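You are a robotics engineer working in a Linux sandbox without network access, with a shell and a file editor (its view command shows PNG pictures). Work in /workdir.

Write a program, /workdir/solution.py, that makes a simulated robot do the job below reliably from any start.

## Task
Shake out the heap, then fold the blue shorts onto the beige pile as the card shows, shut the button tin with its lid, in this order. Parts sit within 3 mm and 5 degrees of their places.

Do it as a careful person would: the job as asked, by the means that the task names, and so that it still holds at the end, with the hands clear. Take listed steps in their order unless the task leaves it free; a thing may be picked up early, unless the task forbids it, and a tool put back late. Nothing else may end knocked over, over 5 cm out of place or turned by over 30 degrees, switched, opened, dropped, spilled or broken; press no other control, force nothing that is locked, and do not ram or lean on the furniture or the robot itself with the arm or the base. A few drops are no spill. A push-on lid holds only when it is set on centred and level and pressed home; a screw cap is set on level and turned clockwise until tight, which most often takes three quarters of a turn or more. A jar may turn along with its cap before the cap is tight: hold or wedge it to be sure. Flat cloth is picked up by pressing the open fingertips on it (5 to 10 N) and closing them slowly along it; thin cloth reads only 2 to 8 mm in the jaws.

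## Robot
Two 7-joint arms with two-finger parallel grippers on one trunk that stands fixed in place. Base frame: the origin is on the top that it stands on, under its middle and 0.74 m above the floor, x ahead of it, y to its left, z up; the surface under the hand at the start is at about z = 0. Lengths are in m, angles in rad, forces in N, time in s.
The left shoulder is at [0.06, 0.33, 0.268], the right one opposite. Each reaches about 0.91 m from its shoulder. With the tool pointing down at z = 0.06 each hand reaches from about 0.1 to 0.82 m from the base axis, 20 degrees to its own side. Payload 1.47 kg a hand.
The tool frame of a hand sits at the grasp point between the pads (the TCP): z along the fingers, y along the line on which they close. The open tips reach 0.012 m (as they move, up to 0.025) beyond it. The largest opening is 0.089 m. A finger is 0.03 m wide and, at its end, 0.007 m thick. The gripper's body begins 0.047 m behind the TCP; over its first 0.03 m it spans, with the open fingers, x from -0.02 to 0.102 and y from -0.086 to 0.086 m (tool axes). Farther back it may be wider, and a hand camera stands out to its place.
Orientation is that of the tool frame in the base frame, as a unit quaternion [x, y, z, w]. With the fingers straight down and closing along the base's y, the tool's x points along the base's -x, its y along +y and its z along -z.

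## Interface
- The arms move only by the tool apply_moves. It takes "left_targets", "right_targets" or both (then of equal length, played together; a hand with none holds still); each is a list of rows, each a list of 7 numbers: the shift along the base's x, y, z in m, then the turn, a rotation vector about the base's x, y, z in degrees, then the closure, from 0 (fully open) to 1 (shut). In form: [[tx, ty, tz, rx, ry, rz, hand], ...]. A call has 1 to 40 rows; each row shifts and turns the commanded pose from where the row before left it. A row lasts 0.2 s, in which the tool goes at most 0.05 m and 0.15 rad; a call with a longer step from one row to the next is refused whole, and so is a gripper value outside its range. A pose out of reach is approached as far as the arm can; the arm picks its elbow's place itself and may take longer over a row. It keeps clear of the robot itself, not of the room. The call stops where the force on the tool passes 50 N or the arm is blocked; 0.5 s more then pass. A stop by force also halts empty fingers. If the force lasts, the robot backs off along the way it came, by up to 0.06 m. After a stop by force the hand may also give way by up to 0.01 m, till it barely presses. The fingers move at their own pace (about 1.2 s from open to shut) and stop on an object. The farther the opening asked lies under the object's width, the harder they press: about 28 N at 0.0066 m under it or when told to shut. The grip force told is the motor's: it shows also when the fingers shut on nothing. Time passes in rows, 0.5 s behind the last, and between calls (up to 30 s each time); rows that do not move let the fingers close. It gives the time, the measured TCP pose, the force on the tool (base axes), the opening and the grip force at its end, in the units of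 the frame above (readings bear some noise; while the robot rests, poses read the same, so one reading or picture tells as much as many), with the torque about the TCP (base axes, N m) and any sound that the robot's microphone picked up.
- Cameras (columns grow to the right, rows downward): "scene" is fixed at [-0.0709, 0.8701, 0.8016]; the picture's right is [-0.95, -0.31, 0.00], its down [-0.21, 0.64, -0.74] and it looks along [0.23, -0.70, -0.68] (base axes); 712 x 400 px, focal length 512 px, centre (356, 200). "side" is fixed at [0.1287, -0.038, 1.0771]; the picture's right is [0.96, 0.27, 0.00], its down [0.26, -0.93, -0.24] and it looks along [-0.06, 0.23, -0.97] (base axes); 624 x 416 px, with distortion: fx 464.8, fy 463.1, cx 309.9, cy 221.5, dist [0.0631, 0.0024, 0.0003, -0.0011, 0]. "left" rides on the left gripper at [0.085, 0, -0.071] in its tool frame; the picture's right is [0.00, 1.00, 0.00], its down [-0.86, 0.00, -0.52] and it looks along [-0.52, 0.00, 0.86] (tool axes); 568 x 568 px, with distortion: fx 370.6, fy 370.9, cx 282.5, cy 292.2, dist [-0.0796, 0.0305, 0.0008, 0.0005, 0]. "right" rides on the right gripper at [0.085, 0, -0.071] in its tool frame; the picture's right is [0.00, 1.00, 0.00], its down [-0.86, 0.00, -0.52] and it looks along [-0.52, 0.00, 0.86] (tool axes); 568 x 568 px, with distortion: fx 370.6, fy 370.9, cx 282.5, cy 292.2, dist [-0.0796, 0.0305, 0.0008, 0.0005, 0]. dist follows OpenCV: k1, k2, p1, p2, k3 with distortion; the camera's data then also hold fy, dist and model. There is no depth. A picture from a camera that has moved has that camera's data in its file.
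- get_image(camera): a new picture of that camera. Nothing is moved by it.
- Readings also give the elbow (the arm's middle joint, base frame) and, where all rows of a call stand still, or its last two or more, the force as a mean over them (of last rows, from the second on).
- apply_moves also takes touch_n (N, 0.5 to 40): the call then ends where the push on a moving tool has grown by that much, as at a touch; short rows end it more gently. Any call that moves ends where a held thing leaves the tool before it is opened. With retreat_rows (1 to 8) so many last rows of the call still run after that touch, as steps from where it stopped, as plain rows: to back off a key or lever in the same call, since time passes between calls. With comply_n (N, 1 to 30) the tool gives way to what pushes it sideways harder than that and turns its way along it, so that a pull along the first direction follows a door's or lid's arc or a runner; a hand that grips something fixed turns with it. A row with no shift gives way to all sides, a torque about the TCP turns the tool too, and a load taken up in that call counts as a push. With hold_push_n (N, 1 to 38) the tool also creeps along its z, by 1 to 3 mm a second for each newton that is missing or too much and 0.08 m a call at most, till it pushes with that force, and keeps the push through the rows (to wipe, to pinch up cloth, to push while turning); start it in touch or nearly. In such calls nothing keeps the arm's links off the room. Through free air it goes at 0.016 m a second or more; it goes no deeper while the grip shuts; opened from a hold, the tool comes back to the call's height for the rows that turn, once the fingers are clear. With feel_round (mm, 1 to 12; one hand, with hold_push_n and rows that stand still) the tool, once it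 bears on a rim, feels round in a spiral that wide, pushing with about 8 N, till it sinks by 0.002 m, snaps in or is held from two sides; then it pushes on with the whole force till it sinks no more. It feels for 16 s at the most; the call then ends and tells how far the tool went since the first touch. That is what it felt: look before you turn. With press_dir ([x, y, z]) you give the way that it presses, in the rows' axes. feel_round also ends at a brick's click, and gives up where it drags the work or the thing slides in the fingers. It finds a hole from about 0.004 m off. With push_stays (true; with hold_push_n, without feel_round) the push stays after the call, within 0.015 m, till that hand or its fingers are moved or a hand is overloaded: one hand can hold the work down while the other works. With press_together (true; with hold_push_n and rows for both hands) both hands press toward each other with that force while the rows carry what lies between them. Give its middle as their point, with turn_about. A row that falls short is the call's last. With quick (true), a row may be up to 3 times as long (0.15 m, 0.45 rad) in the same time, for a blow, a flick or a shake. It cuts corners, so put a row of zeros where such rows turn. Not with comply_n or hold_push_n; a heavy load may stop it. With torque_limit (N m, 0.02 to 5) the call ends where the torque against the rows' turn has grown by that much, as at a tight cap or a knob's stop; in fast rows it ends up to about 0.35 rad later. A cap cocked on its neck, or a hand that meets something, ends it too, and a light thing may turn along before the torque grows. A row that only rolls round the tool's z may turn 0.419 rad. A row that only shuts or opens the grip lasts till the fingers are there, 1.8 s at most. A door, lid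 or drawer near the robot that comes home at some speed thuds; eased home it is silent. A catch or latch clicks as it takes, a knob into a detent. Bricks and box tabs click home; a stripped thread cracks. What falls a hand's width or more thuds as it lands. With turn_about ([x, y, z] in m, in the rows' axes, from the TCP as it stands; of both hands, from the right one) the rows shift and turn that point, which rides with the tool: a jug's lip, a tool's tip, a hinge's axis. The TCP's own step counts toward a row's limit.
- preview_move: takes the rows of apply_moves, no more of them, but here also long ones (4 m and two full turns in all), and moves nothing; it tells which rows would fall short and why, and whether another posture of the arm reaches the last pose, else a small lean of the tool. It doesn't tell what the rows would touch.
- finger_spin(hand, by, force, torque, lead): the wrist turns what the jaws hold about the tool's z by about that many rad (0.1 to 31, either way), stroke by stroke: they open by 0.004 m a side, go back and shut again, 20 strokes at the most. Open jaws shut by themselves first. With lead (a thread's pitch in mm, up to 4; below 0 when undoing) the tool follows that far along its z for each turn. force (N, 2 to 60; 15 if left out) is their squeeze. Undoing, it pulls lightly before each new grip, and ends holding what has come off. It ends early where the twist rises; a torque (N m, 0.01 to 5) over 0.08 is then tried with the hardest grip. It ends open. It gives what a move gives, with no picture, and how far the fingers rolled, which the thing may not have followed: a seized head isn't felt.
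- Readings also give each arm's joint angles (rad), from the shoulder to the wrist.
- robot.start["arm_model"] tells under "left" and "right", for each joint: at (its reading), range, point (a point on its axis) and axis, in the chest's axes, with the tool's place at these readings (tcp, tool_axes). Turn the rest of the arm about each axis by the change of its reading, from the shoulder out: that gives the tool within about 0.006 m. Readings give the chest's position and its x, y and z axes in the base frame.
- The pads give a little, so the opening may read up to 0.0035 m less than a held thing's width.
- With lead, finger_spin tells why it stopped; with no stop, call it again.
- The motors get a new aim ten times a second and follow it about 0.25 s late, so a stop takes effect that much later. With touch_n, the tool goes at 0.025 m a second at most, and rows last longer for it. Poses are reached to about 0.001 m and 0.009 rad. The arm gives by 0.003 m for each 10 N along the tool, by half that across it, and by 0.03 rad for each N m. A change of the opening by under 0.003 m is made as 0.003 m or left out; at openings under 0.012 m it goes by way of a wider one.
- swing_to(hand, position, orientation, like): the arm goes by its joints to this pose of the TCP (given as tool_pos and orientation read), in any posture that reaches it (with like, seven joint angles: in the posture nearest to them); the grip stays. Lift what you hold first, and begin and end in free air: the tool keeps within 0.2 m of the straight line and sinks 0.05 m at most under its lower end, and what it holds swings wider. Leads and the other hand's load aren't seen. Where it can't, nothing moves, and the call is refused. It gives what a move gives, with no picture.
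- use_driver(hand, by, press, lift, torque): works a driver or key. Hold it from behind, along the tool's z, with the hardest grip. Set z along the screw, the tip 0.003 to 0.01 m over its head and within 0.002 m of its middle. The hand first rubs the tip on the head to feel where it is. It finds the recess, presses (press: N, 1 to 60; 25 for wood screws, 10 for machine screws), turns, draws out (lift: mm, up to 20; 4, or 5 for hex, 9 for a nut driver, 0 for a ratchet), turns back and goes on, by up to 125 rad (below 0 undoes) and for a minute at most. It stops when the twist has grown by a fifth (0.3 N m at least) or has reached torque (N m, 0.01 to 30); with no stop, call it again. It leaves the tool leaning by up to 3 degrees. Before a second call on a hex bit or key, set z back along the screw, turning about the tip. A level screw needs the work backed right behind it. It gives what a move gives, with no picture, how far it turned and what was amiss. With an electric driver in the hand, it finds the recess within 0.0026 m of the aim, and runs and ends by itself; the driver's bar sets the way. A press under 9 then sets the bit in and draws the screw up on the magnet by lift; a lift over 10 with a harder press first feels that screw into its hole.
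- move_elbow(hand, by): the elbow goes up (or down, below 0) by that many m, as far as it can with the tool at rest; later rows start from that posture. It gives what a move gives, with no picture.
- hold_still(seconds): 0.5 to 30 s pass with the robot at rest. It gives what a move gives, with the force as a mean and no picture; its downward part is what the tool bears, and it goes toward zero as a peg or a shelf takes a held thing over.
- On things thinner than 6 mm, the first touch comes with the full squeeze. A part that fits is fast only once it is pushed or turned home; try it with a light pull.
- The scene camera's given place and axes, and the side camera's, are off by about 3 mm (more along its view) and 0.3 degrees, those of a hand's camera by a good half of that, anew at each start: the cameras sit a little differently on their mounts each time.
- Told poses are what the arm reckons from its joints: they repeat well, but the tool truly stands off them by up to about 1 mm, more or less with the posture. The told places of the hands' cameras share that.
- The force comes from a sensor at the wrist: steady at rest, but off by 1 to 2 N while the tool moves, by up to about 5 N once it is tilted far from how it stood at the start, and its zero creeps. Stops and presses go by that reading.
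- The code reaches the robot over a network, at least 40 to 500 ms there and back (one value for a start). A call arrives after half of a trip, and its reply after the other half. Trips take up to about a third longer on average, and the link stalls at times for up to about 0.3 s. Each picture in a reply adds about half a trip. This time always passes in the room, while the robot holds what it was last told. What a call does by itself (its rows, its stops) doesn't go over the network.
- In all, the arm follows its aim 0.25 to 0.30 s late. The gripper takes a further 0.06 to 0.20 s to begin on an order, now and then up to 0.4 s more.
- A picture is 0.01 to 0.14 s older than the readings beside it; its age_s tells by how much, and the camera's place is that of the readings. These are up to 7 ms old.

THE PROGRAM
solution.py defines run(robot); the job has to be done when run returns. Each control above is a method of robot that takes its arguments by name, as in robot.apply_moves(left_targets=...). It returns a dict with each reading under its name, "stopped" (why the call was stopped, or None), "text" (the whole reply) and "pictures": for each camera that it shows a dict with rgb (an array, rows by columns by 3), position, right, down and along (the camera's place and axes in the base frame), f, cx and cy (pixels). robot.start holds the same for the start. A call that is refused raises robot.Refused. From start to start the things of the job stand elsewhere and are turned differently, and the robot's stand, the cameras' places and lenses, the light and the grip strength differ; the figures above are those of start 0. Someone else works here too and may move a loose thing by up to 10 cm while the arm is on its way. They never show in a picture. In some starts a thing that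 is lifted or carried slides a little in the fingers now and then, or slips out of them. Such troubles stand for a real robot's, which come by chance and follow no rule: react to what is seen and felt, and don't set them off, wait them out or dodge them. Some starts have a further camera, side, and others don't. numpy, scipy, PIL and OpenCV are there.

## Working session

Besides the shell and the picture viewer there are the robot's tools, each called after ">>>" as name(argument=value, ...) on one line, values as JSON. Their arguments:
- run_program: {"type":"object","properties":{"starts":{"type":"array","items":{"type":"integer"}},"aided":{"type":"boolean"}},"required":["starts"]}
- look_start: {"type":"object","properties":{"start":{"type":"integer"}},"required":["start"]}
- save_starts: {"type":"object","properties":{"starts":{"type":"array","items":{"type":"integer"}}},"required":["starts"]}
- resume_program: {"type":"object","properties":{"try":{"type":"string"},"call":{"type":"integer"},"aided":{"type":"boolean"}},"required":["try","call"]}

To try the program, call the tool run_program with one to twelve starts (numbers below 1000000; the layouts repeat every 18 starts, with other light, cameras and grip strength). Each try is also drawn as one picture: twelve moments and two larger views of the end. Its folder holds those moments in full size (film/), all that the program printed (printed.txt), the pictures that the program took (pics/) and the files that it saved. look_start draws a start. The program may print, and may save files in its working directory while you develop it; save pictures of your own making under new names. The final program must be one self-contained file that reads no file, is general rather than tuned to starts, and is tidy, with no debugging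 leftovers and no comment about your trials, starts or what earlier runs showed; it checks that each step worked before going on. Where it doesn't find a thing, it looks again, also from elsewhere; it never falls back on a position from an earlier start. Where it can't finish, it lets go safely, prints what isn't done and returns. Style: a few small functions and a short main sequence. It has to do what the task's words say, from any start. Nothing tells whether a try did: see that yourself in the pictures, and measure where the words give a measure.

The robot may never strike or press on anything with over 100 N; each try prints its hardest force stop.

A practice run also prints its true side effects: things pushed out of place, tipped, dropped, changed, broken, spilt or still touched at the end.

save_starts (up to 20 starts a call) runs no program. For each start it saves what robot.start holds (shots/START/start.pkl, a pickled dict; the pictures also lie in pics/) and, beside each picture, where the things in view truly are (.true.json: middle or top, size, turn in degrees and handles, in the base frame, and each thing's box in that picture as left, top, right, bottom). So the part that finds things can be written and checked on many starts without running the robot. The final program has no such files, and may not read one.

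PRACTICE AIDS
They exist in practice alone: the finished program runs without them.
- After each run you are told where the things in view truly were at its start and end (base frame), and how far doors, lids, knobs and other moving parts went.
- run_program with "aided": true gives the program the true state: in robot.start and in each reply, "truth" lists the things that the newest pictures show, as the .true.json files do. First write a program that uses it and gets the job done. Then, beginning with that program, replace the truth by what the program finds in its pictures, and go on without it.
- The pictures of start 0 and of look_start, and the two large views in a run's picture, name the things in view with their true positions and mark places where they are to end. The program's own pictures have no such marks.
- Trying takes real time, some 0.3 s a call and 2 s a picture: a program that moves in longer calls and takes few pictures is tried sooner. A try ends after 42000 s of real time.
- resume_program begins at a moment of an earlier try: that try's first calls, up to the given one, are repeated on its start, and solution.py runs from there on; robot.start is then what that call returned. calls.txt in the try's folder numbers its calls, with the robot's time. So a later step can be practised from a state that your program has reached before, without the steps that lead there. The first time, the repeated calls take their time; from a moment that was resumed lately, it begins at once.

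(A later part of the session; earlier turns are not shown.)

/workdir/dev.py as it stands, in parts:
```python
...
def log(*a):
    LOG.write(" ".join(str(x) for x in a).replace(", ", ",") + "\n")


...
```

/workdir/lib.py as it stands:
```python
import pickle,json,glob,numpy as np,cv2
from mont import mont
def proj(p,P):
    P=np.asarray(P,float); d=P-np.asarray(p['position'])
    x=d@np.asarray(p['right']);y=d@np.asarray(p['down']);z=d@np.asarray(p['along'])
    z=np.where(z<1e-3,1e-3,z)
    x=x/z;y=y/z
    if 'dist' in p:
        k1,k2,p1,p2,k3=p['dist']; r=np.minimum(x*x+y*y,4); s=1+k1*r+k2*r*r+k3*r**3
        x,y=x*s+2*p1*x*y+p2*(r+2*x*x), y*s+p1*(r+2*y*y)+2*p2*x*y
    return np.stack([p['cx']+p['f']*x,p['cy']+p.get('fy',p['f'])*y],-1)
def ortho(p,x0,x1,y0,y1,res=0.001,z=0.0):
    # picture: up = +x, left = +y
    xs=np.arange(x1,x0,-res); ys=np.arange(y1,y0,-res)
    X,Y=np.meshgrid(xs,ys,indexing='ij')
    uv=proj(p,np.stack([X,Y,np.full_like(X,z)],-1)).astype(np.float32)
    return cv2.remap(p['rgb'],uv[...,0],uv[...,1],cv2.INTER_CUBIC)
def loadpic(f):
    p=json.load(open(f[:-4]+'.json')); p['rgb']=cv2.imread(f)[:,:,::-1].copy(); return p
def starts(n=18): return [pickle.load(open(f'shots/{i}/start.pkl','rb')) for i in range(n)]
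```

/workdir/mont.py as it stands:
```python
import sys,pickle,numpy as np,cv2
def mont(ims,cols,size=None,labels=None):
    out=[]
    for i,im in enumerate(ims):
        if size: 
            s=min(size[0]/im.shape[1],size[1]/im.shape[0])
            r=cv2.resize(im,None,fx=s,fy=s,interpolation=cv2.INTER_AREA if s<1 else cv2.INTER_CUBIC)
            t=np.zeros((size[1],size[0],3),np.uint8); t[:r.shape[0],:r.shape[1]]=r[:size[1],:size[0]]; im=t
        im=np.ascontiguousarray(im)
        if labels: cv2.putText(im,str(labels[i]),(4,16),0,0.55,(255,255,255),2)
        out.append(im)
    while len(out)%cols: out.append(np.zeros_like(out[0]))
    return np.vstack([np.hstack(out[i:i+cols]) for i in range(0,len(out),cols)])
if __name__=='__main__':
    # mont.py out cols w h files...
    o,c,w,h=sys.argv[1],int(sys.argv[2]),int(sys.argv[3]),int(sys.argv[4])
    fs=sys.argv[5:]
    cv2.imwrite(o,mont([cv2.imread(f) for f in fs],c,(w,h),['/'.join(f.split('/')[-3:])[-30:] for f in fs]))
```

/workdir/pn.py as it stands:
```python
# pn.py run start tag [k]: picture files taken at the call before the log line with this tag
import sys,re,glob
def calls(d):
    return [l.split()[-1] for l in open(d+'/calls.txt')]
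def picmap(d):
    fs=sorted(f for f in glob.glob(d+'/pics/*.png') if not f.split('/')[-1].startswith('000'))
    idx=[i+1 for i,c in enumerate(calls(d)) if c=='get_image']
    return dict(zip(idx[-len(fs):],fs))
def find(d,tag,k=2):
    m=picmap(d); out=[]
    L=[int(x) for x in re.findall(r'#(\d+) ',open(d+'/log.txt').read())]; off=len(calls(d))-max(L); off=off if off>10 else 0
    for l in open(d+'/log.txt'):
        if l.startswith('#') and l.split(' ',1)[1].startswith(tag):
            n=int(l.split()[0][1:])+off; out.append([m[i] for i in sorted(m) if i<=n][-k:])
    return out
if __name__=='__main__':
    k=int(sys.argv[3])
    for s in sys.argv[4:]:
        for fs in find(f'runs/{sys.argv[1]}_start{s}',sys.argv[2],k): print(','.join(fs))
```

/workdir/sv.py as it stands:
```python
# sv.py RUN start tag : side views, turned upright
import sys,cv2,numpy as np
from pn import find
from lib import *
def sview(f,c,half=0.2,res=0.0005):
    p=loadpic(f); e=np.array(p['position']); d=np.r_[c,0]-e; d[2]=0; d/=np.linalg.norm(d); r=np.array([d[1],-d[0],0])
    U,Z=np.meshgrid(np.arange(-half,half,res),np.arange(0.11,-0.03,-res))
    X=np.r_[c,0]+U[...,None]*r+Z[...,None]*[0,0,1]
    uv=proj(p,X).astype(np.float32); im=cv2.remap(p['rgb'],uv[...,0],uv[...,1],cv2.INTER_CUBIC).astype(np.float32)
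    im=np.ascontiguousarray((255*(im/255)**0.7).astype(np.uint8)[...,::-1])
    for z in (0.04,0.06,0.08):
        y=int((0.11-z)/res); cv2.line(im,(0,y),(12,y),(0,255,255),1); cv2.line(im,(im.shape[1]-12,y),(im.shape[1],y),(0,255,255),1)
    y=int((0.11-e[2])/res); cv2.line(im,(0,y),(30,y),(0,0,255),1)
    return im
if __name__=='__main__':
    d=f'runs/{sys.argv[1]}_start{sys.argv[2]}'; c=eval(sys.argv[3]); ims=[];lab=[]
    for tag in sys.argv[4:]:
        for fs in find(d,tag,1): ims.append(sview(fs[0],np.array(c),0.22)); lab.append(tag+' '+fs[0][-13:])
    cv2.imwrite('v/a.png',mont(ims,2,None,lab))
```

```bash
cd /workdir; for s in 9 15 8; do echo == $s; awk '/hip taken/{f=1} f' runs/028_start$s/log.txt | cut -c1-420 | head -18; done; ls runs/028_start1; ls runs/028_start1/pics | tail -30
```

```text
== 9
#92 hip taken w6.1 7.0 at=[0.41329984 0.18061186] slope=0.20154543852070403 seam=0.2738475004509593 TRUE [[0.555,0.129,-0.07],[0.508,0.196,-0.086],[0.151,0.131,0.012],[0.161,0.108,0.021]] neck [0.144,-0.055,0.008] open 0.42 top 0.038 
  #93 t141.3 r4969 | l [0.415,0.164,0.076] w4.5 F[0.4,0.8,0.1] q[1.27,-0.04,-0.9,2.61,0.44,0.48,1.7]
#94 hip lifted w4.5 behind=0.00 TRUE [[0.553,0.137,-0.065],[0.502,0.204,-0.073],[0.154,0.132,0.012],[0.164,0.109,0.021]] neck [0.145,-0.053,0.006] open 0.4 top 0.071 
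  #95 t144.0 r5167 | l [0.338,0.187,0.4] w4.5 F[0.1,-0.7,-0.2] q[1.01,-0.56,-0.35,2.02,-0.19,1.66,2.21] | r [0.308,-0.054,0.4] w6.7 F[0.0,1.1,-1.6] q[2.65,0.66,-2.28,1.84,0.49,1.75,1.97]
  #96 t145.3 r5243 | l [0.338,0.193,0.4] w4.5 F[-0.2,-1.9,-0.6] OFF [-0.005,-0.031,-0.005] 0.01 q[1.03,-0.58,-0.37,2.03,-0.2,1.67,2.21] | r [0.308,-0.053,0.4] w6.7 F[-0.2,2.1,-1.7] q[2.65,0.66,-2.28,1.84,0.49,1.75,1.97] stopped in row 1 (left hand): the force on the tool changed by as much as was asked; the commanded pose now lies on the row's line,as far along as the tool got
#96 stretched w4.5 6.7 {'spots': {'left': array([0.2475    ,0.25864135]),'right': array([0.2315    ,0.01806805])}}
  #97 t150.0 r5553 | l [0.305,-0.241,0.382] w4.5 F[-0.1,0.2,-0.9] q[1.11,0.56,-0.23,0.92,0.6,1.68,2.46] | r [0.271,-0.488,0.381] w6.7 F[-1.0,0.5,-1.1] q[2.08,0.36,-2.66,1.92,-0.11,2.0,0.99]
#99 over pile w4.5 6.7  TRUE [[0.327,-0.255,0.177],[0.303,-0.208,0.178],[0.256,-0.325,0.102],[0.238,-0.343,0.124]] neck [0.216,-0.499,0.128] open 0.09 top 0.382 
#corners over pile [[143,259,177],[113,303,178],[81,181,102],[65,161,124]]
  #100 t155.1 r5780 | l [0.443,-0.254,0.09] w4.5 F[-1.0,0.2,0.0] q[0.96,1.02,-0.2,0.95,0.62,1.27,2.12] | r [0.41,-0.5,0.089] w6.7 F[-0.9,-0.1,-0.3] q[2.07,-0.44,-2.38,2.01,-0.4,1.37,1.58]
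#102 on pile w4.5 6.7  TRUE [[0.283,-0.245,0.041],[0.276,-0.186,0.038],[0.169,-0.3,0.046],[0.178,-0.326,0.059]] neck [0.16,-0.493,0.049] open 0.3 top 0.09 
#corners on pile [[98,263,41],[84,321,38],[-9,195,46],[4,170,59]]
  #103 t158.4 r5856 | l [0.47,-0.253,0.22] w49.6 F[0.1,0.7,0.4] q[0.94,0.83,-0.22,0.94,0.6,1.3,2.15] | r [0.44,-0.502,0.221] w49.9 F[-0.2,-0.2,0.2] q[2.09,-0.35,-2.31,1.72,-0.31,1.72,1.51]
  #104 t160.6 r5863 | l [0.326,0.159,0.393] w89.0 F[-0.4,-0.1,0.3] q[1.14,-1.0,-0.22,2.47,-0.56,1.25,0.77] | r [0.285,-0.362,0.445] w89.0 F[-0.2,0.1,0.0] q[2.49,1.23,-3.04,2.39,0.36,1.49,-0.47]
#108 done pile [0.154,-0.494] -7.0 off [[-8,1],[-1,12]] fit 0.915 TRUE [[0.283,-0.245,0.041],[0.275,-0.186,0.037],[0.169,-0.3,0.046],[0.177,-0.326,0.059]] neck [0.16,-0.493,0.047] open 0.31 top 0.08 
#corners [[98,263,41],[83,321,37],[-9,195,46],[3,170,59]] top 0.08
  #110 t167.6 r5905 | r [0.406,-0.485,0.082] w39.7 F[-0.5,0.5,1.0] q[-0.18,-0.04,-0.25,2.56,-0.02,0.62,0.02]
  #111 t169.0 r5966 | r [0.407,-0.485,0.074] w39.7 F[-1.1,0.6,4.9] q[-0.18,-0.01,-0.24,2.56,-0.01,0.59,0.01]
== 15
#90 hip taken w6.0 6.9 at=[0.41092355 0.18419325] slope=0.2169059031304383 seam=0.2622784122564348 TRUE [[0.537,0.185,-0.085],[0.521,0.214,-0.085],[0.162,0.138,0.008],[0.17,0.118,0.024]] neck [0.152,-0.048,0.022] open 0.39 top 0.038 
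  #91 t140.4 r5057 | l [0.414,0.171,0.076] w5.5 F[0.0,0.8,-0.2] q[1.15,-0.07,-0.83,2.65,0.82,0.46,1.33]
#92 hip lifted w5.5 behind=0.00 TRUE [[0.534,0.186,-0.076],[0.517,0.215,-0.071],[0.167,0.143,0.008],[0.175,0.122,0.023]] neck [0.153,-0.046,0.016] open 0.38 top 0.073 
  #93 t143.3 r5278 | l [0.336,0.188,0.4] w5.5 F[-0.8,-3.2,-0.7] q[0.85,-0.56,-0.24,2.04,-0.13,1.64,2.18] | r [0.31,-0.045,0.399] w6.0 F[-0.2,3.6,-2.3] q[2.67,0.62,-2.26,1.83,0.48,1.74,1.98]
  #94 t144.5 r5366 | l [0.336,0.192,0.401] w5.5 F[-0.3,-2.7,-0.7] OFF [-0.004,-0.035,-0.003] 0.01 q[0.84,-0.56,-0.24,2.04,-0.14,1.64,2.17] | r [0.31,-0.043,0.398] w6.0 F[0.2,2.9,-2.0] q[2.67,0.62,-2.26,1.83,0.48,1.73,1.98] stopped in row 1 (right hand): the force on the tool changed by as much as was asked; the commanded pose now lies on the row's line,as far along as the tool got
#94 stretched w5.5 6.0 {'spots': {'left': array([0.2475    ,0.24487914]),'right': array([0.2315    ,0.01431826])}}
  #95 t149.1 r5581 | l [0.312,-0.253,0.38] w5.5 F[-0.4,-0.7,-0.7] q[0.99,0.57,-0.03,0.92,0.52,1.61,2.56] | r [0.302,-0.492,0.381] w5.3 F[-0.2,0.8,-1.8] q[2.18,0.26,-2.66,1.84,-0.16,1.98,1.01]
#97 over pile w5.5 5.3  TRUE [[0.32,-0.251,0.167],[0.313,-0.231,0.172],[0.296,-0.339,0.107],[0.26,-0.354,0.129]] neck [0.232,-0.506,0.133] open 0.09 top 0.379 
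#corners over pile [[128,258,167],[121,278,172],[107,169,107],[71,153,129]]
  #98 t154.0 r5781 | l [0.451,-0.253,0.089] w5.5 F[-1.0,-0.4,-0.2] q[0.86,1.04,-0.03,0.9,0.5,1.27,2.24] | r [0.442,-0.49,0.089] w4.8 F[-0.8,0.5,-0.5] q[2.19,-0.5,-2.42,1.92,-0.44,1.4,1.56]
#100 on pile w5.5 4.8  TRUE [[0.272,-0.239,0.042],[0.268,-0.219,0.055],[0.189,-0.321,0.045],[0.203,-0.336,0.065]] neck [0.191,-0.505,0.064] open 0.29 top 0.088 
#corners on pile [[80,268,42],[76,288,55],[-1,184,45],[14,170,65]]
  #101 t156.8 r5854 | l [0.479,-0.25,0.222] w49.7 F[-0.4,0.5,0.2] q[0.83,0.86,-0.04,0.89,0.5,1.31,2.26] | r [0.472,-0.49,0.223] w49.7 F[-0.8,0.1,-0.5] q[2.22,-0.43,-2.36,1.61,-0.36,1.75,1.49]
  #102 t159.2 r5861 | l [0.327,0.159,0.394] w88.8 F[-0.1,0.2,0.1] q[0.96,-0.96,-0.13,2.47,-0.44,1.18,0.65] | r [0.304,-0.359,0.446] w88.3 F[-0.2,-0.1,0.0] q[2.5,1.18,-3.0,2.38,0.39,1.45,-0.46]
#106 done pile [0.185,-0.505] -1.5 off [[3,-4],[1,-6]] fit 0.942 TRUE [[0.272,-0.239,0.041],[0.268,-0.219,0.054],[0.189,-0.321,0.045],[0.203,-0.336,0.064]] neck [0.19,-0.508,0.06] open 0.3 top 0.08 
#corners [[80,268,41],[76,288,54],[-1,184,45],[14,170,64]] top 0.08
  #108 t165.8 r5898 | r [0.436,-0.472,0.083] w39.6 F[0.0,0.1,1.8] q[-0.07,0.03,-0.29,2.48,0.01,0.64,-0.01]
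  #109 t167.2 r5960 | r [0.438,-0.472,0.08] w39.6 F[0.7,0.2,6.9] q[-0.07,0.04,-0.29,2.48,0.02,0.62,-0.02]
== 8
#92 hip taken w8.4 7.2 at=[0.40993789 0.17874164] slope=0.2056884699246936 seam=0.2504615409657847 TRUE [[0.533,0.11,-0.05],[0.541,0.207,-0.081],[0.151,0.136,0.012],[0.168,0.138,0.027]] neck [0.138,-0.039,0.02] open 0.4 top 0.039 
  #93 t150.9 r5503 | l [0.414,0.161,0.079] w7.2 F[-0.4,0.1,-0.3] q[1.1,-0.05,-0.72,2.62,0.42,0.47,1.73]
#94 hip lifted w7.2 behind=0.00 TRUE [[0.529,0.114,-0.051],[0.529,0.222,-0.065],[0.159,0.143,0.011],[0.175,0.144,0.026]] neck [0.141,-0.034,0.018] open 0.38 top 0.076 
  #95 t153.6 r5636 | l [0.335,0.184,0.4] w6.8 F[-0.7,-4.1,-0.5] q[0.96,-0.56,-0.3,2.03,-0.17,1.66,2.2] | r [0.306,-0.037,0.4] w7.2 F[0.5,3.3,-2.1] q[2.69,0.61,-2.25,1.82,0.47,1.73,2.05]
  #96 t154.8 r5684 | l [0.336,0.188,0.401] w6.8 F[-0.5,-3.9,-0.5] OFF [-0.005,-0.035,-0.003] 0.01 q[0.95,-0.57,-0.3,2.03,-0.17,1.66,2.18] | r [0.306,-0.035,0.4] w7.2 F[0.4,3.1,-1.7] q[2.69,0.61,-2.25,1.82,0.48,1.72,2.05] stopped in row 1 (right hand): the force on the tool changed by as much as was asked; the commanded pose now lies on the row's line,as far along as the tool got
#96 stretched w6.8 7.2 {'spots': {'left': array([0.2475    ,0.23226031]),'right': array([0.2315    ,0.01438023])}}
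  #97 t159.6 r5859 | l [0.307,-0.273,0.38] w6.8 F[-0.3,-0.9,-1.5] q[1.05,0.58,-0.12,0.92,0.6,1.56,2.64] | r [0.315,-0.5,0.38] w6.4 F[-0.8,0.2,-2.7] q[2.19,0.23,-2.64,1.82,-0.19,1.96,0.95]
#99 over pile w6.8 6.4  TRUE [[0.337,-0.273,0.178],[0.309,-0.223,0.177],[0.28,-0.368,0.096],[0.256,-0.361,0.127]] neck [0.255,-0.529,0.127] open 0.11 top 0.382 
#corners over pile [[151,242,178],[126,294,177],[89,151,96],[65,159,127]]
  #100 t164.6 r6062 | l [0.445,-0.261,0.089] w6.8 F[-1.0,-0.2,0.0] q[0.9,1.03,-0.1,0.93,0.59,1.25,2.3] | r [0.454,-0.486,0.089] w6.4 F[-1.2,-0.6,-1.2] q[2.19,-0.55,-2.37,1.88,-0.51,1.43,1.54]
#102 on pile w6.8 6.4  TRUE [[0.277,-0.263,0.043],[0.263,-0.227,0.042],[0.178,-0.362,0.047],[0.201,-0.346,0.065]] neck [0.206,-0.533,0.062] open 0.3 top 0.091 
#corners on pile [[92,256,43],[80,292,42],[-13,163,47],[11,177,65]]
  #103 t168.1 r6143 | l [0.473,-0.255,0.219] w50.0 F[0.0,-0.2,0.1] q[0.89,0.85,-0.17,0.92,0.64,1.31,2.3] | r [0.485,-0.484,0.22] w50.0 F[-0.8,-0.4,-1.5] q[2.24,-0.48,-2.32,1.57,-0.43,1.77,1.47]
  #104 t171.1 r6152 | l [0.326,0.159,0.396] w88.4 F[-0.2,-0.3,0.0] q[1.05,-0.97,-0.17,2.46,-0.5,1.22,0.72] | r [0.306,-0.363,0.446] w88.4 F[0.7,-0.1,-0.3] q[2.5,1.17,-3.01,2.38,0.38,1.44,-0.45]
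#108 done pile [0.201,-0.524] 3.5 off [[-8,-9],[7,2]] fit 0.925 TRUE [[0.276,-0.263,0.043],[0.263,-0.227,0.042],[0.178,-0.362,0.046],[0.201,-0.346,0.064]] neck [0.205,-0.533,0.06] open 0.31 top 0.086 
#corners [[91,256,43],[80,292,42],[-13,163,46],[11,177,64]] top 0.086
  #110 t178.6 r6220 | r [0.447,-0.468,0.081] w40.0 F[0.1,-0.3,0.8] q[0.0,0.06,-0.34,2.45,0.02,0.63,-0.01]
  #111 t179.9 r6262 | r [0.449,-0.469,0.074] w40.4 F[-0.5,0.1,5.7] q[-0.0,0.08,-0.34,2.45,0.04,0.61,-0.02]
calls.txt
film
film.png
log.txt
pics
printed.txt
solution.py
165_left.json
165_left.png
169_scene.json
169_scene.png
170_side.json
170_side.png
172_scene.json
172_scene.png
173_side.json
173_side.png
176_right.json
176_right.png
177_right.json
177_right.png
178_left.json
178_left.png
179_scene.json
179_scene.png
183_scene.json
183_scene.png
217_right.json
217_right.png
218_right.json
218_right.png
219_left.json
219_left.png
220_scene.json
220_scene.png
223_left.json
223_left.png
```

```bash
cd /workdir; cat > st.py <<'E'
import sys,re,glob,numpy as np
for run in sys.argv[1:]:
  for d in sorted(glob.glob(f'runs/{run}_start*')):
    L=open(d+'/log.txt').read().split('\n')
    P=L[0]
    m=re.search(r"'short': (\S+?),.*'lean': (\S+?),",P)
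    for i,l in enumerate(L):
        if re.match(r'#\d+ stretched',l):
            def mv(l):
                r=re.findall(r'\| ([lr]) (\[.*?\]) w(\S+) F(\[.*?\])',l)
                return {h:(np.array(eval(p)),float(w),eval(F)) for h,p,w,F in r}
            a,b=mv(L[i-2]),mv(L[i-1])
            hip=[x for x in L[:i] if 'hip taken' in x][-1]
            hl=[x for x in L[:i] if 'hip lifted' in x]
            T=np.array(eval(re.search(r'TRUE (\[\[.*?\]\])',hip)[1]))
            c=mv(L[i+1]) if 'F[' in L[i+1] else b
            done=[x for x in L[i:] if ' done ' in x]
            off=re.search(r'off (\S+) fit (\S+)',done[0]).groups() if done else ''
            dist=lambda a:1000*np.linalg.norm(a['l'][0]-a['r'][0])
            print(d[5:].ljust(12),m and m.groups(),re.search(r'w(\S+) (\S+)',hip).groups(),hl and re.search(r'w(\S+)',hl[-1])[1],'|',a['l'][1],b['l'][1],c['l'][1],'F',a['l'][2][1],a['r'][2][1],'->',b['l'][2][1],b['r'][2][1],'->',c['l'][2][1],c['r'][2][1],f'd {dist(a):.0f} {dist(b):.0f} {dist(c):.0f}','dH',np.round(1000*(T[0]-T[1])).astype(int),'dW',np.round(1000*(T[2]-T[3])).astype(int),off)
E
python3 st.py 026 027 028
```

```text
027_start36  ('0.018', '15') ('4.4', '8.0') [] | 3.6 3.6 3.6 F -1.9 1.4 -> -2.6 2.0 -> -0.7 0.0 d 231 235 230 dH [ -16 -145  155] dW [-13  14 -17] ('[[5,-59],[1,-44]]', '0.731')
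027_start36  ('0.018', '15') ('9.7', '6.1') [] | 6.8 6.8 6.5 F -0.9 0.5 -> -1.8 1.4 -> -0.4 0.4 d 247 252 249 dH [ 23 -45  14] dW [-21  13 -11] ('[[0,-3],[3,4]]', '0.937')
027_start37  ('0.018', '15') ('4.1', '6.5') [] | 4.1 4.1 4.1 F -1.0 0.4 -> -2.7 2.1 -> -1.3 0.9 d 244 260 262 dH [ -26 -227   99] dW [ -7  35 -10] ('[[-1,-38],[-5,13]]', '0.868')
027_start38  ('0.018', '15') ('5.2', '6.8') [] | 4.0 4.0 4.0 F -0.2 0.3 -> -1.9 2.1 -> -0.1 0.1 d 220 228 227 dH [  5 -28  33] dW [-20   1 -23] ('[[-5,-34],[3,-44]]', '0.801')
027_start40  ('0.018', '15') ('3.2', '10.0') [] | 2.8 2.8 2.8 F -0.8 0.3 -> -2.3 1.9 -> -1.0 1.0 d 236 268 266 dH [ 20 149 -42] dW [  7 -13  13] ('[[-2,-20],[-7,15]]', '0.875')
027_start42  ('0.018', '15') ('4.8', '7.0') [] | 4.8 4.8 4.8 F -1.1 1.0 -> -2.5 2.4 -> 0.0 1.1 d 240 243 245 dH [ -38 -176  123] dW [-13  29 -14] ('[[-1,1],[0,12]]', '0.930')
027_start43  ('0.018', '15') ('6.0', '8.4') [] | 3.2 3.2 3.2 F -1.2 1.2 -> -2.1 2.0 -> -0.3 0.8 d 235 241 238 dH [ -30 -200  119] dW [ -8  39 -15] ('[[1,-20],[1,10]]', '0.895')
027_start43  ('0.018', '15') ('5.2', '10.8') [] | 5.2 5.2 4.8 F -2.6 2.7 -> -3.8 4.0 -> -0.5 0.9 d 227 229 225 dH [ 43 -16  29] dW [-10   4 -25] ('[[6,-7],[14,-17]]', '0.867')
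027_start44  ('0.018', '15') ('8.0', '8.4') [] | 6.6 6.3 6.3 F -1.0 1.1 -> -1.2 0.9 -> -0.4 -1.1 d 230 247 246 dH [   1 -149   96] dW [ -8  26 -12] ('[[-10,-35],[-1,-37]]', '0.811')
027_start44  ('0.018', '15') ('5.9', '8.8') [] | 5.6 5.6 5.3 F -1.2 0.4 -> -2.1 1.6 -> -0.7 -0.9 d 232 241 242 dH [ 16 -68   8] dW [ -6  16 -19] ('[[-2,-1],[3,-3]]', '0.920')
027_start45  ('0.018', '15') ('4.0', '7.6') [] | 4.0 4.0 4.0 F -2.3 1.5 -> -2.8 2.1 -> -0.5 0.0 d 235 237 237 dH [ 27 -47   8] dW [ -4  28 -12] ('[[6,-6],[9,4]]', '0.907')
027_start46  ('0.018', '15') ('5.5', '7.9') [] | 5.3 4.8 4.4 F -3.5 3.3 -> -2.8 2.7 -> -0.3 1.1 d 243 249 248 dH [ 32 -47   7] dW [ -9  10 -10] ('[[1,-6],[1,-3]]', '0.944')
027_start48  ('0.018', '15') ('9.2', '7.6') [] | 7.1 7.1 4.3 F -0.9 0.9 -> -2.2 1.9 -> -0.5 0.9 d 230 237 235 dH [ -52 -177  109] dW [-22  17 -19] ('[[-10,-51],[0,-43]]', '0.733')
027_start51  ('0.018', '15') ('10.5', '10.8') [] | 9.2 9.2 9.2 F -1.8 0.7 -> -2.1 1.4 -> -1.0 0.4 d 228 235 237 dH [ 29 -46  -2] dW [-18  10 -22] ('[[0,-15],[5,-18]]', '0.909')
027_start52  ('0.018', '15') ('4.3', '10.4') [] | 4.0 4.0 4.0 F -3.7 3.4 -> -3.3 3.0 -> -1.0 1.3 d 237 239 235 dH [ -68 -219   92] dW [-12  20 -17] ('[[-1,-7],[0,0]]', '0.933')
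028_start0   ('0.004', '15') ('7.9', '7.3') 6.9 | 6.9 6.9 6.9 F 0.1 0.4 -> -1.2 1.7 -> 0.1 0.4 d 218 227 225 dH [-152 -181  125] dW [ -9   5 -17] ('[[-12,-15],[1,-16]]', '0.886')
028_start1   ('0.016', '15') ('10.0', '10.4') 8.3 | 4.1 4.1 4.1 F -0.1 0.1 -> -1.6 2.2 -> -0.7 1.5 d 236 241 243 dH [ -93 -168  135] dW [ -6  20 -13] ('[[-21,-104],[-3,-44]]', '0.665')
028_start10  ('0.016', '25') ('9.5', '10.9') 9.5 | 9.5 9.5 9.5 F -1.0 0.6 -> -1.0 0.7 -> -0.9 -0.7 d 233 243 242 dH [ 40 -42   8] dW [-18  11 -19] ('[[-9,-1],[-5,1]]', '0.921')
028_start12  ('0.004', '15') ('6.5', '4.4') 5.6 | 5.6 5.6 5.3 F -0.8 1.4 -> -1.8 2.1 -> -0.2 0.5 d 211 220 219 dH [ -38 -209  133] dW [-12 -23 -13] ('[[-7,-9],[5,-18]]', '0.902')
028_start15  ('0.016', '25') ('6.0', '6.9') 5.5 | 5.5 5.5 5.5 F -3.2 3.6 -> -2.7 2.9 -> -0.7 0.8 d 234 236 239 dH [ 16 -29   0] dW [ -8  20 -16] ('[[3,-4],[1,-6]]', '0.942')
028_start16  ('0.004', '25') ('9.9', '8.8') 8.8 | 8.8 8.8 8.8 F -0.6 0.7 -> -1.5 1.6 -> -0.2 0.3 d 214 224 219 dH [ 42 -42  32] dW [-16 -23 -11] ('[[-2,-5],[-2,-15]]', '0.909')
028_start2   ('0.016', '15') ('6.1', '11.5') 4.5 | 4.5 4.5 4.5 F -1.4 1.4 -> -2.0 2.2 -> -1.1 0.6 d 232 239 236 dH [  17 -198   67] dW [-19  11 -17] ('[[2,-3],[-2,9]]', '0.920')
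028_start4   ('0.004', '25') ('7.2', '10.8') 6.5 | 5.9 5.9 5.2 F -0.8 1.0 -> -2.3 2.0 -> 0.1 1.1 d 233 243 241 dH [  98  210 -114] dW [10  4 17] ('[[-21,-2],[2,3]]', '0.890')
028_start6   ('0.004', '25') ('9.7', '8.0') 8.5 | 7.6 3.9 3.9 F -0.4 0.4 -> -0.1 0.3 -> -0.4 -0.2 d 234 243 242 dH [  16 -157  110] dW [ -3  -1 -16] ('[[-12,-33],[-9,-38]]', '0.808')
028_start7   ('0.016', '25') ('7.2', '8.7') 4.6 | 4.2 4.2 4.2 F -0.7 1.0 -> -2.4 2.5 -> -0.2 0.5 d 238 244 241 dH [ 48 -65 -14] dW [-16  12 -11] ('[[-10,5],[-3,9]]', '0.882')
028_start8   ('0.004', '15') ('8.4', '7.2') 7.2 | 6.8 6.8 6.8 F -4.1 3.3 -> -3.9 3.1 -> -0.9 0.2 d 223 225 227 dH [ -8 -97  31] dW [-17  -2 -15] ('[[-8,-9],[7,2]]', '0.925')
028_start9   ('0.016', '15') ('6.1', '7.0') 4.5 | 4.5 4.5 4.5 F -0.7 1.1 -> -1.9 2.1 -> 0.2 0.5 d 243 248 249 dH [ 47 -67  16] dW [-10  23  -9] ('[[-8,1],[-1,12]]', '0.915')
```

```bash
cd /workdir; cat dd.py; python3 dd.py 028:1 028:6 028:9 028:2 028:15 028:10 028:7 028:8 028:0 028:12 028:4 028:16
```

```text
# dd.py RUN:start[:k] ... : doubled shorts in their own frame with the left pinch marked
import sys,re,numpy as np,cv2
from lib import *
from pn import find
from dual import view
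ims=[];lab=[]
for a in sys.argv[1:]:
    r,s,*k=a.split(':'); k=int(k[0]) if k else 0
    d=f'runs/{r}_start{s}'; L=open(d+'/log.txt').read()
    fs=find(d,'doubled',2)[k]
    box=(0.1,0.53,-0.09,0.31); res=0.0011
    im=view(fs,box,res,0.01)
    m=re.findall(r'hip taken.*?at=\[(.*?)\]',L)
    if len(m)>k:
        x,y=map(float,m[k].split()); cv2.circle(im,(int((box[3]-y)/res),int((box[1]-x)/res)),3,(0,255,255),-1)
    ims.append(im); lab.append(a)
cv2.imwrite('v/a.png',mont(ims,5,None,lab))
```

View /workdir/v/a.png

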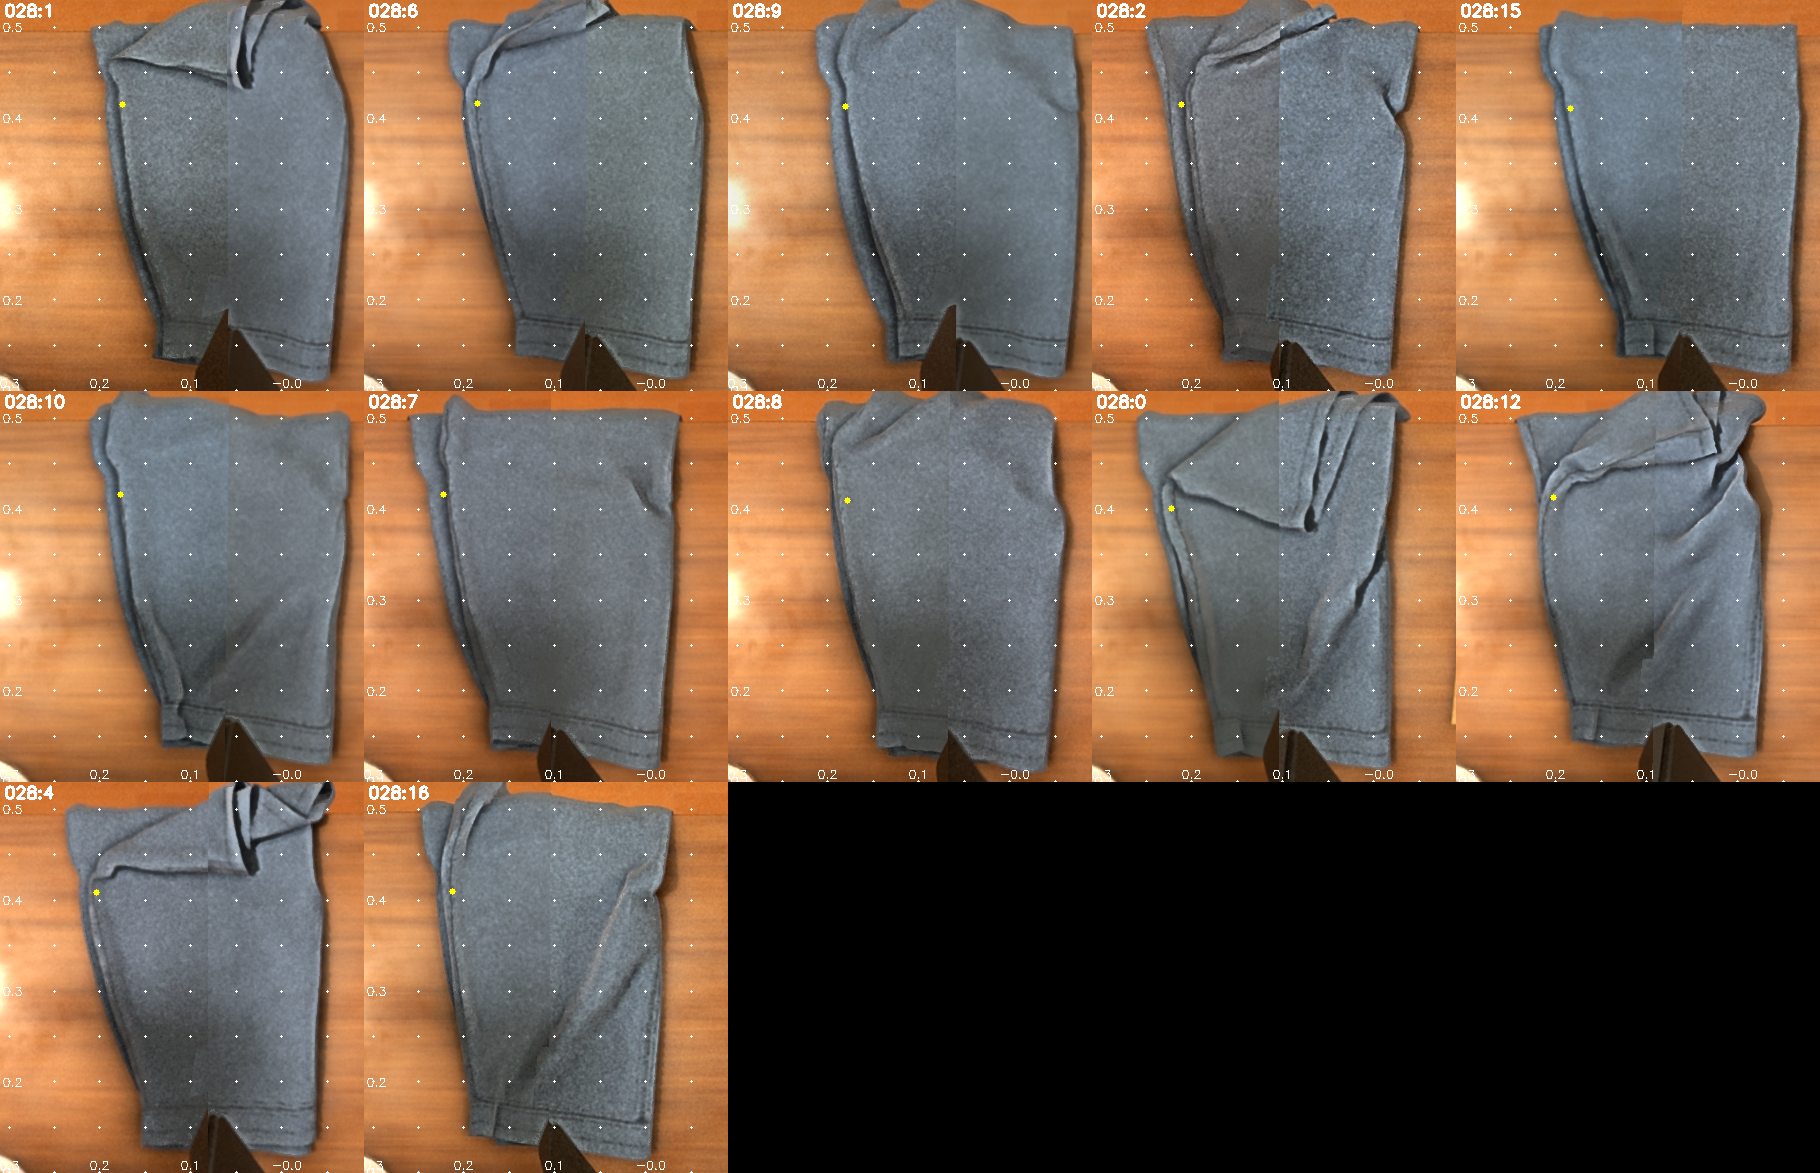

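```bash
cd /workdir; cat fin.py; python3 fin.py 028 9 2 15 10 7 8 12 4 16 1 6; cp v/a.png v/b.png; cat sv2.py; python3 sv2.py 028:9 028:2 028:15 028:10 028:7 028:8 028:12 028:4 028:16; grep -h "#corners \[" runs/028_start{9,2,15,10,7,8,12,4,16}/log.txt
```

```text
# fin.py RUN starts : final overhead views in the pile's frame, with the pile outline
import sys,re,numpy as np,cv2
from lib import *
from pn import find
OUT=np.array([[0,0],[0,0.19],[0.04,0.19],[0.075,0.205],[0.075,0.30],[0.24,0.29],[0.27,0.278],[0.27,0]])
def pview(f,o,a,z=0.058,res=0.0009,box=(-0.05,0.33,-0.05,0.35),outline=OUT):
    p=loadpic(f); a=np.radians(a); A=np.array([[np.cos(a),np.sin(a)],[-np.sin(a),np.cos(a)]])
    U,V=np.meshgrid(np.arange(box[1],box[0],-res),np.arange(box[3],box[2],-res),indexing='ij')
    XY=o+np.stack([U,V],-1)@A
    uv=proj(p,np.dstack([XY,np.full(U.shape,z)])).astype(np.float32)
    im=cv2.remap(p['rgb'],uv[...,0],uv[...,1],cv2.INTER_CUBIC).astype(np.float32)
    m=im[...,2]>im[...,0]
    if m.any(): im*=115/np.median(im[m])
    g=np.log(np.maximum(im.mean(2),0)+5); d=cv2.GaussianBlur(g,(0,0),0.0007/res)-cv2.GaussianBlur(g,(0,0),0.005/res)
    im=im*np.exp(np.clip(d,-0.15,0.15)*2*m)[...,None]
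    im=np.ascontiguousarray(np.clip(im,0,255).astype(np.uint8)[...,::-1])
    cv2.polylines(im,[np.stack([(box[3]-outline[:,1])/res,(box[1]-outline[:,0])/res],1).astype(np.int32)],True,(0,255,255),1)
    return im
if __name__=='__main__':
    ims=[];lab=[]
    for s in sys.argv[2:]:
        d=f'runs/{sys.argv[1]}_start{s}'
        L=[l for l in open(d+'/log.txt') if re.match(r'#\d+ done pile',l)]
        for l,fs in list(zip(L,find(d,'done',3)))[-1:]:
            m=re.search(r'pile (\[.*?\]) (\S+)',l)
            ims.append(pview(fs[0],np.array(eval(m[1])),float(m[2]))); lab.append(s)
    cv2.imwrite('v/a.png',mont(ims,4,None,lab))
import sys,re,cv2,numpy as np
from sv import sview
from pn import find
from mont import mont
ims=[];lab=[]
for a in sys.argv[1:]:
    r,s=a.split(':'); d=f'runs/{r}_start{s}'; L=open(d+'/log.txt').read()
    m=re.findall(r'done pile (\[.*?\]) (\S+).* top (\S+)',L)[-1]; o=np.array(eval(m[0]))
    ims.append(sview(find(d,'side',1)[-1][0],o+[0.14,0.155],0.21,0.0005)[20:230]); lab.append(a+' top '+m[2])
cv2.imwrite('v/a.png',mont(ims,2,None,lab))
#corners [[98,263,41],[83,321,37],[-9,195,46],[3,170,59]] top 0.08
#corners [[103,264,41],[84,321,35],[-7,195,45],[7,171,57]] top 0.071
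#corners [[105,233,42],[114,303,42],[1,200,42],[9,169,64]] top 0.085
#corners [[105,233,42],[115,304,41],[0,201,42],[14,171,63]] top 0.072
#corners [[80,268,41],[76,288,54],[-1,184,45],[14,170,64]] top 0.08
#corners [[83,272,41],[79,291,52],[2,185,44],[18,171,60]] top 0.074
#corners [[91,250,41],[68,305,52],[-13,198,38],[1,174,66]] top 0.077
#corners [[91,250,41],[69,305,52],[-12,198,39],[6,175,65]] top 0.068
#corners [[87,254,41],[83,315,58],[-7,206,42],[6,188,60]] top 0.081
#corners [[85,254,41],[84,318,55],[-5,207,42],[10,188,59]] top 0.072
#corners [[91,256,43],[80,292,42],[-13,163,46],[11,177,64]] top 0.086
#corners [[94,256,42],[82,295,41],[-11,164,45],[13,180,57]] top 0.071
#corners [[146,232,41],[66,285,53],[-6,176,43],[11,198,60]] top 0.097
#corners [[149,230,41],[67,287,47],[-5,176,44],[13,198,59]] top 0.079
#corners [[64,312,50],[177,253,41],[2,189,64],[34,180,42]] top 0.083
#corners [[64,311,50],[172,253,41],[4,191,59],[34,180,41]] top 0.073
#corners [[77,243,42],[65,291,54],[-5,178,44],[10,196,61]] top 0.08
#corners [[79,240,42],[69,295,53],[-1,179,44],[16,197,59]] top 0.07
```

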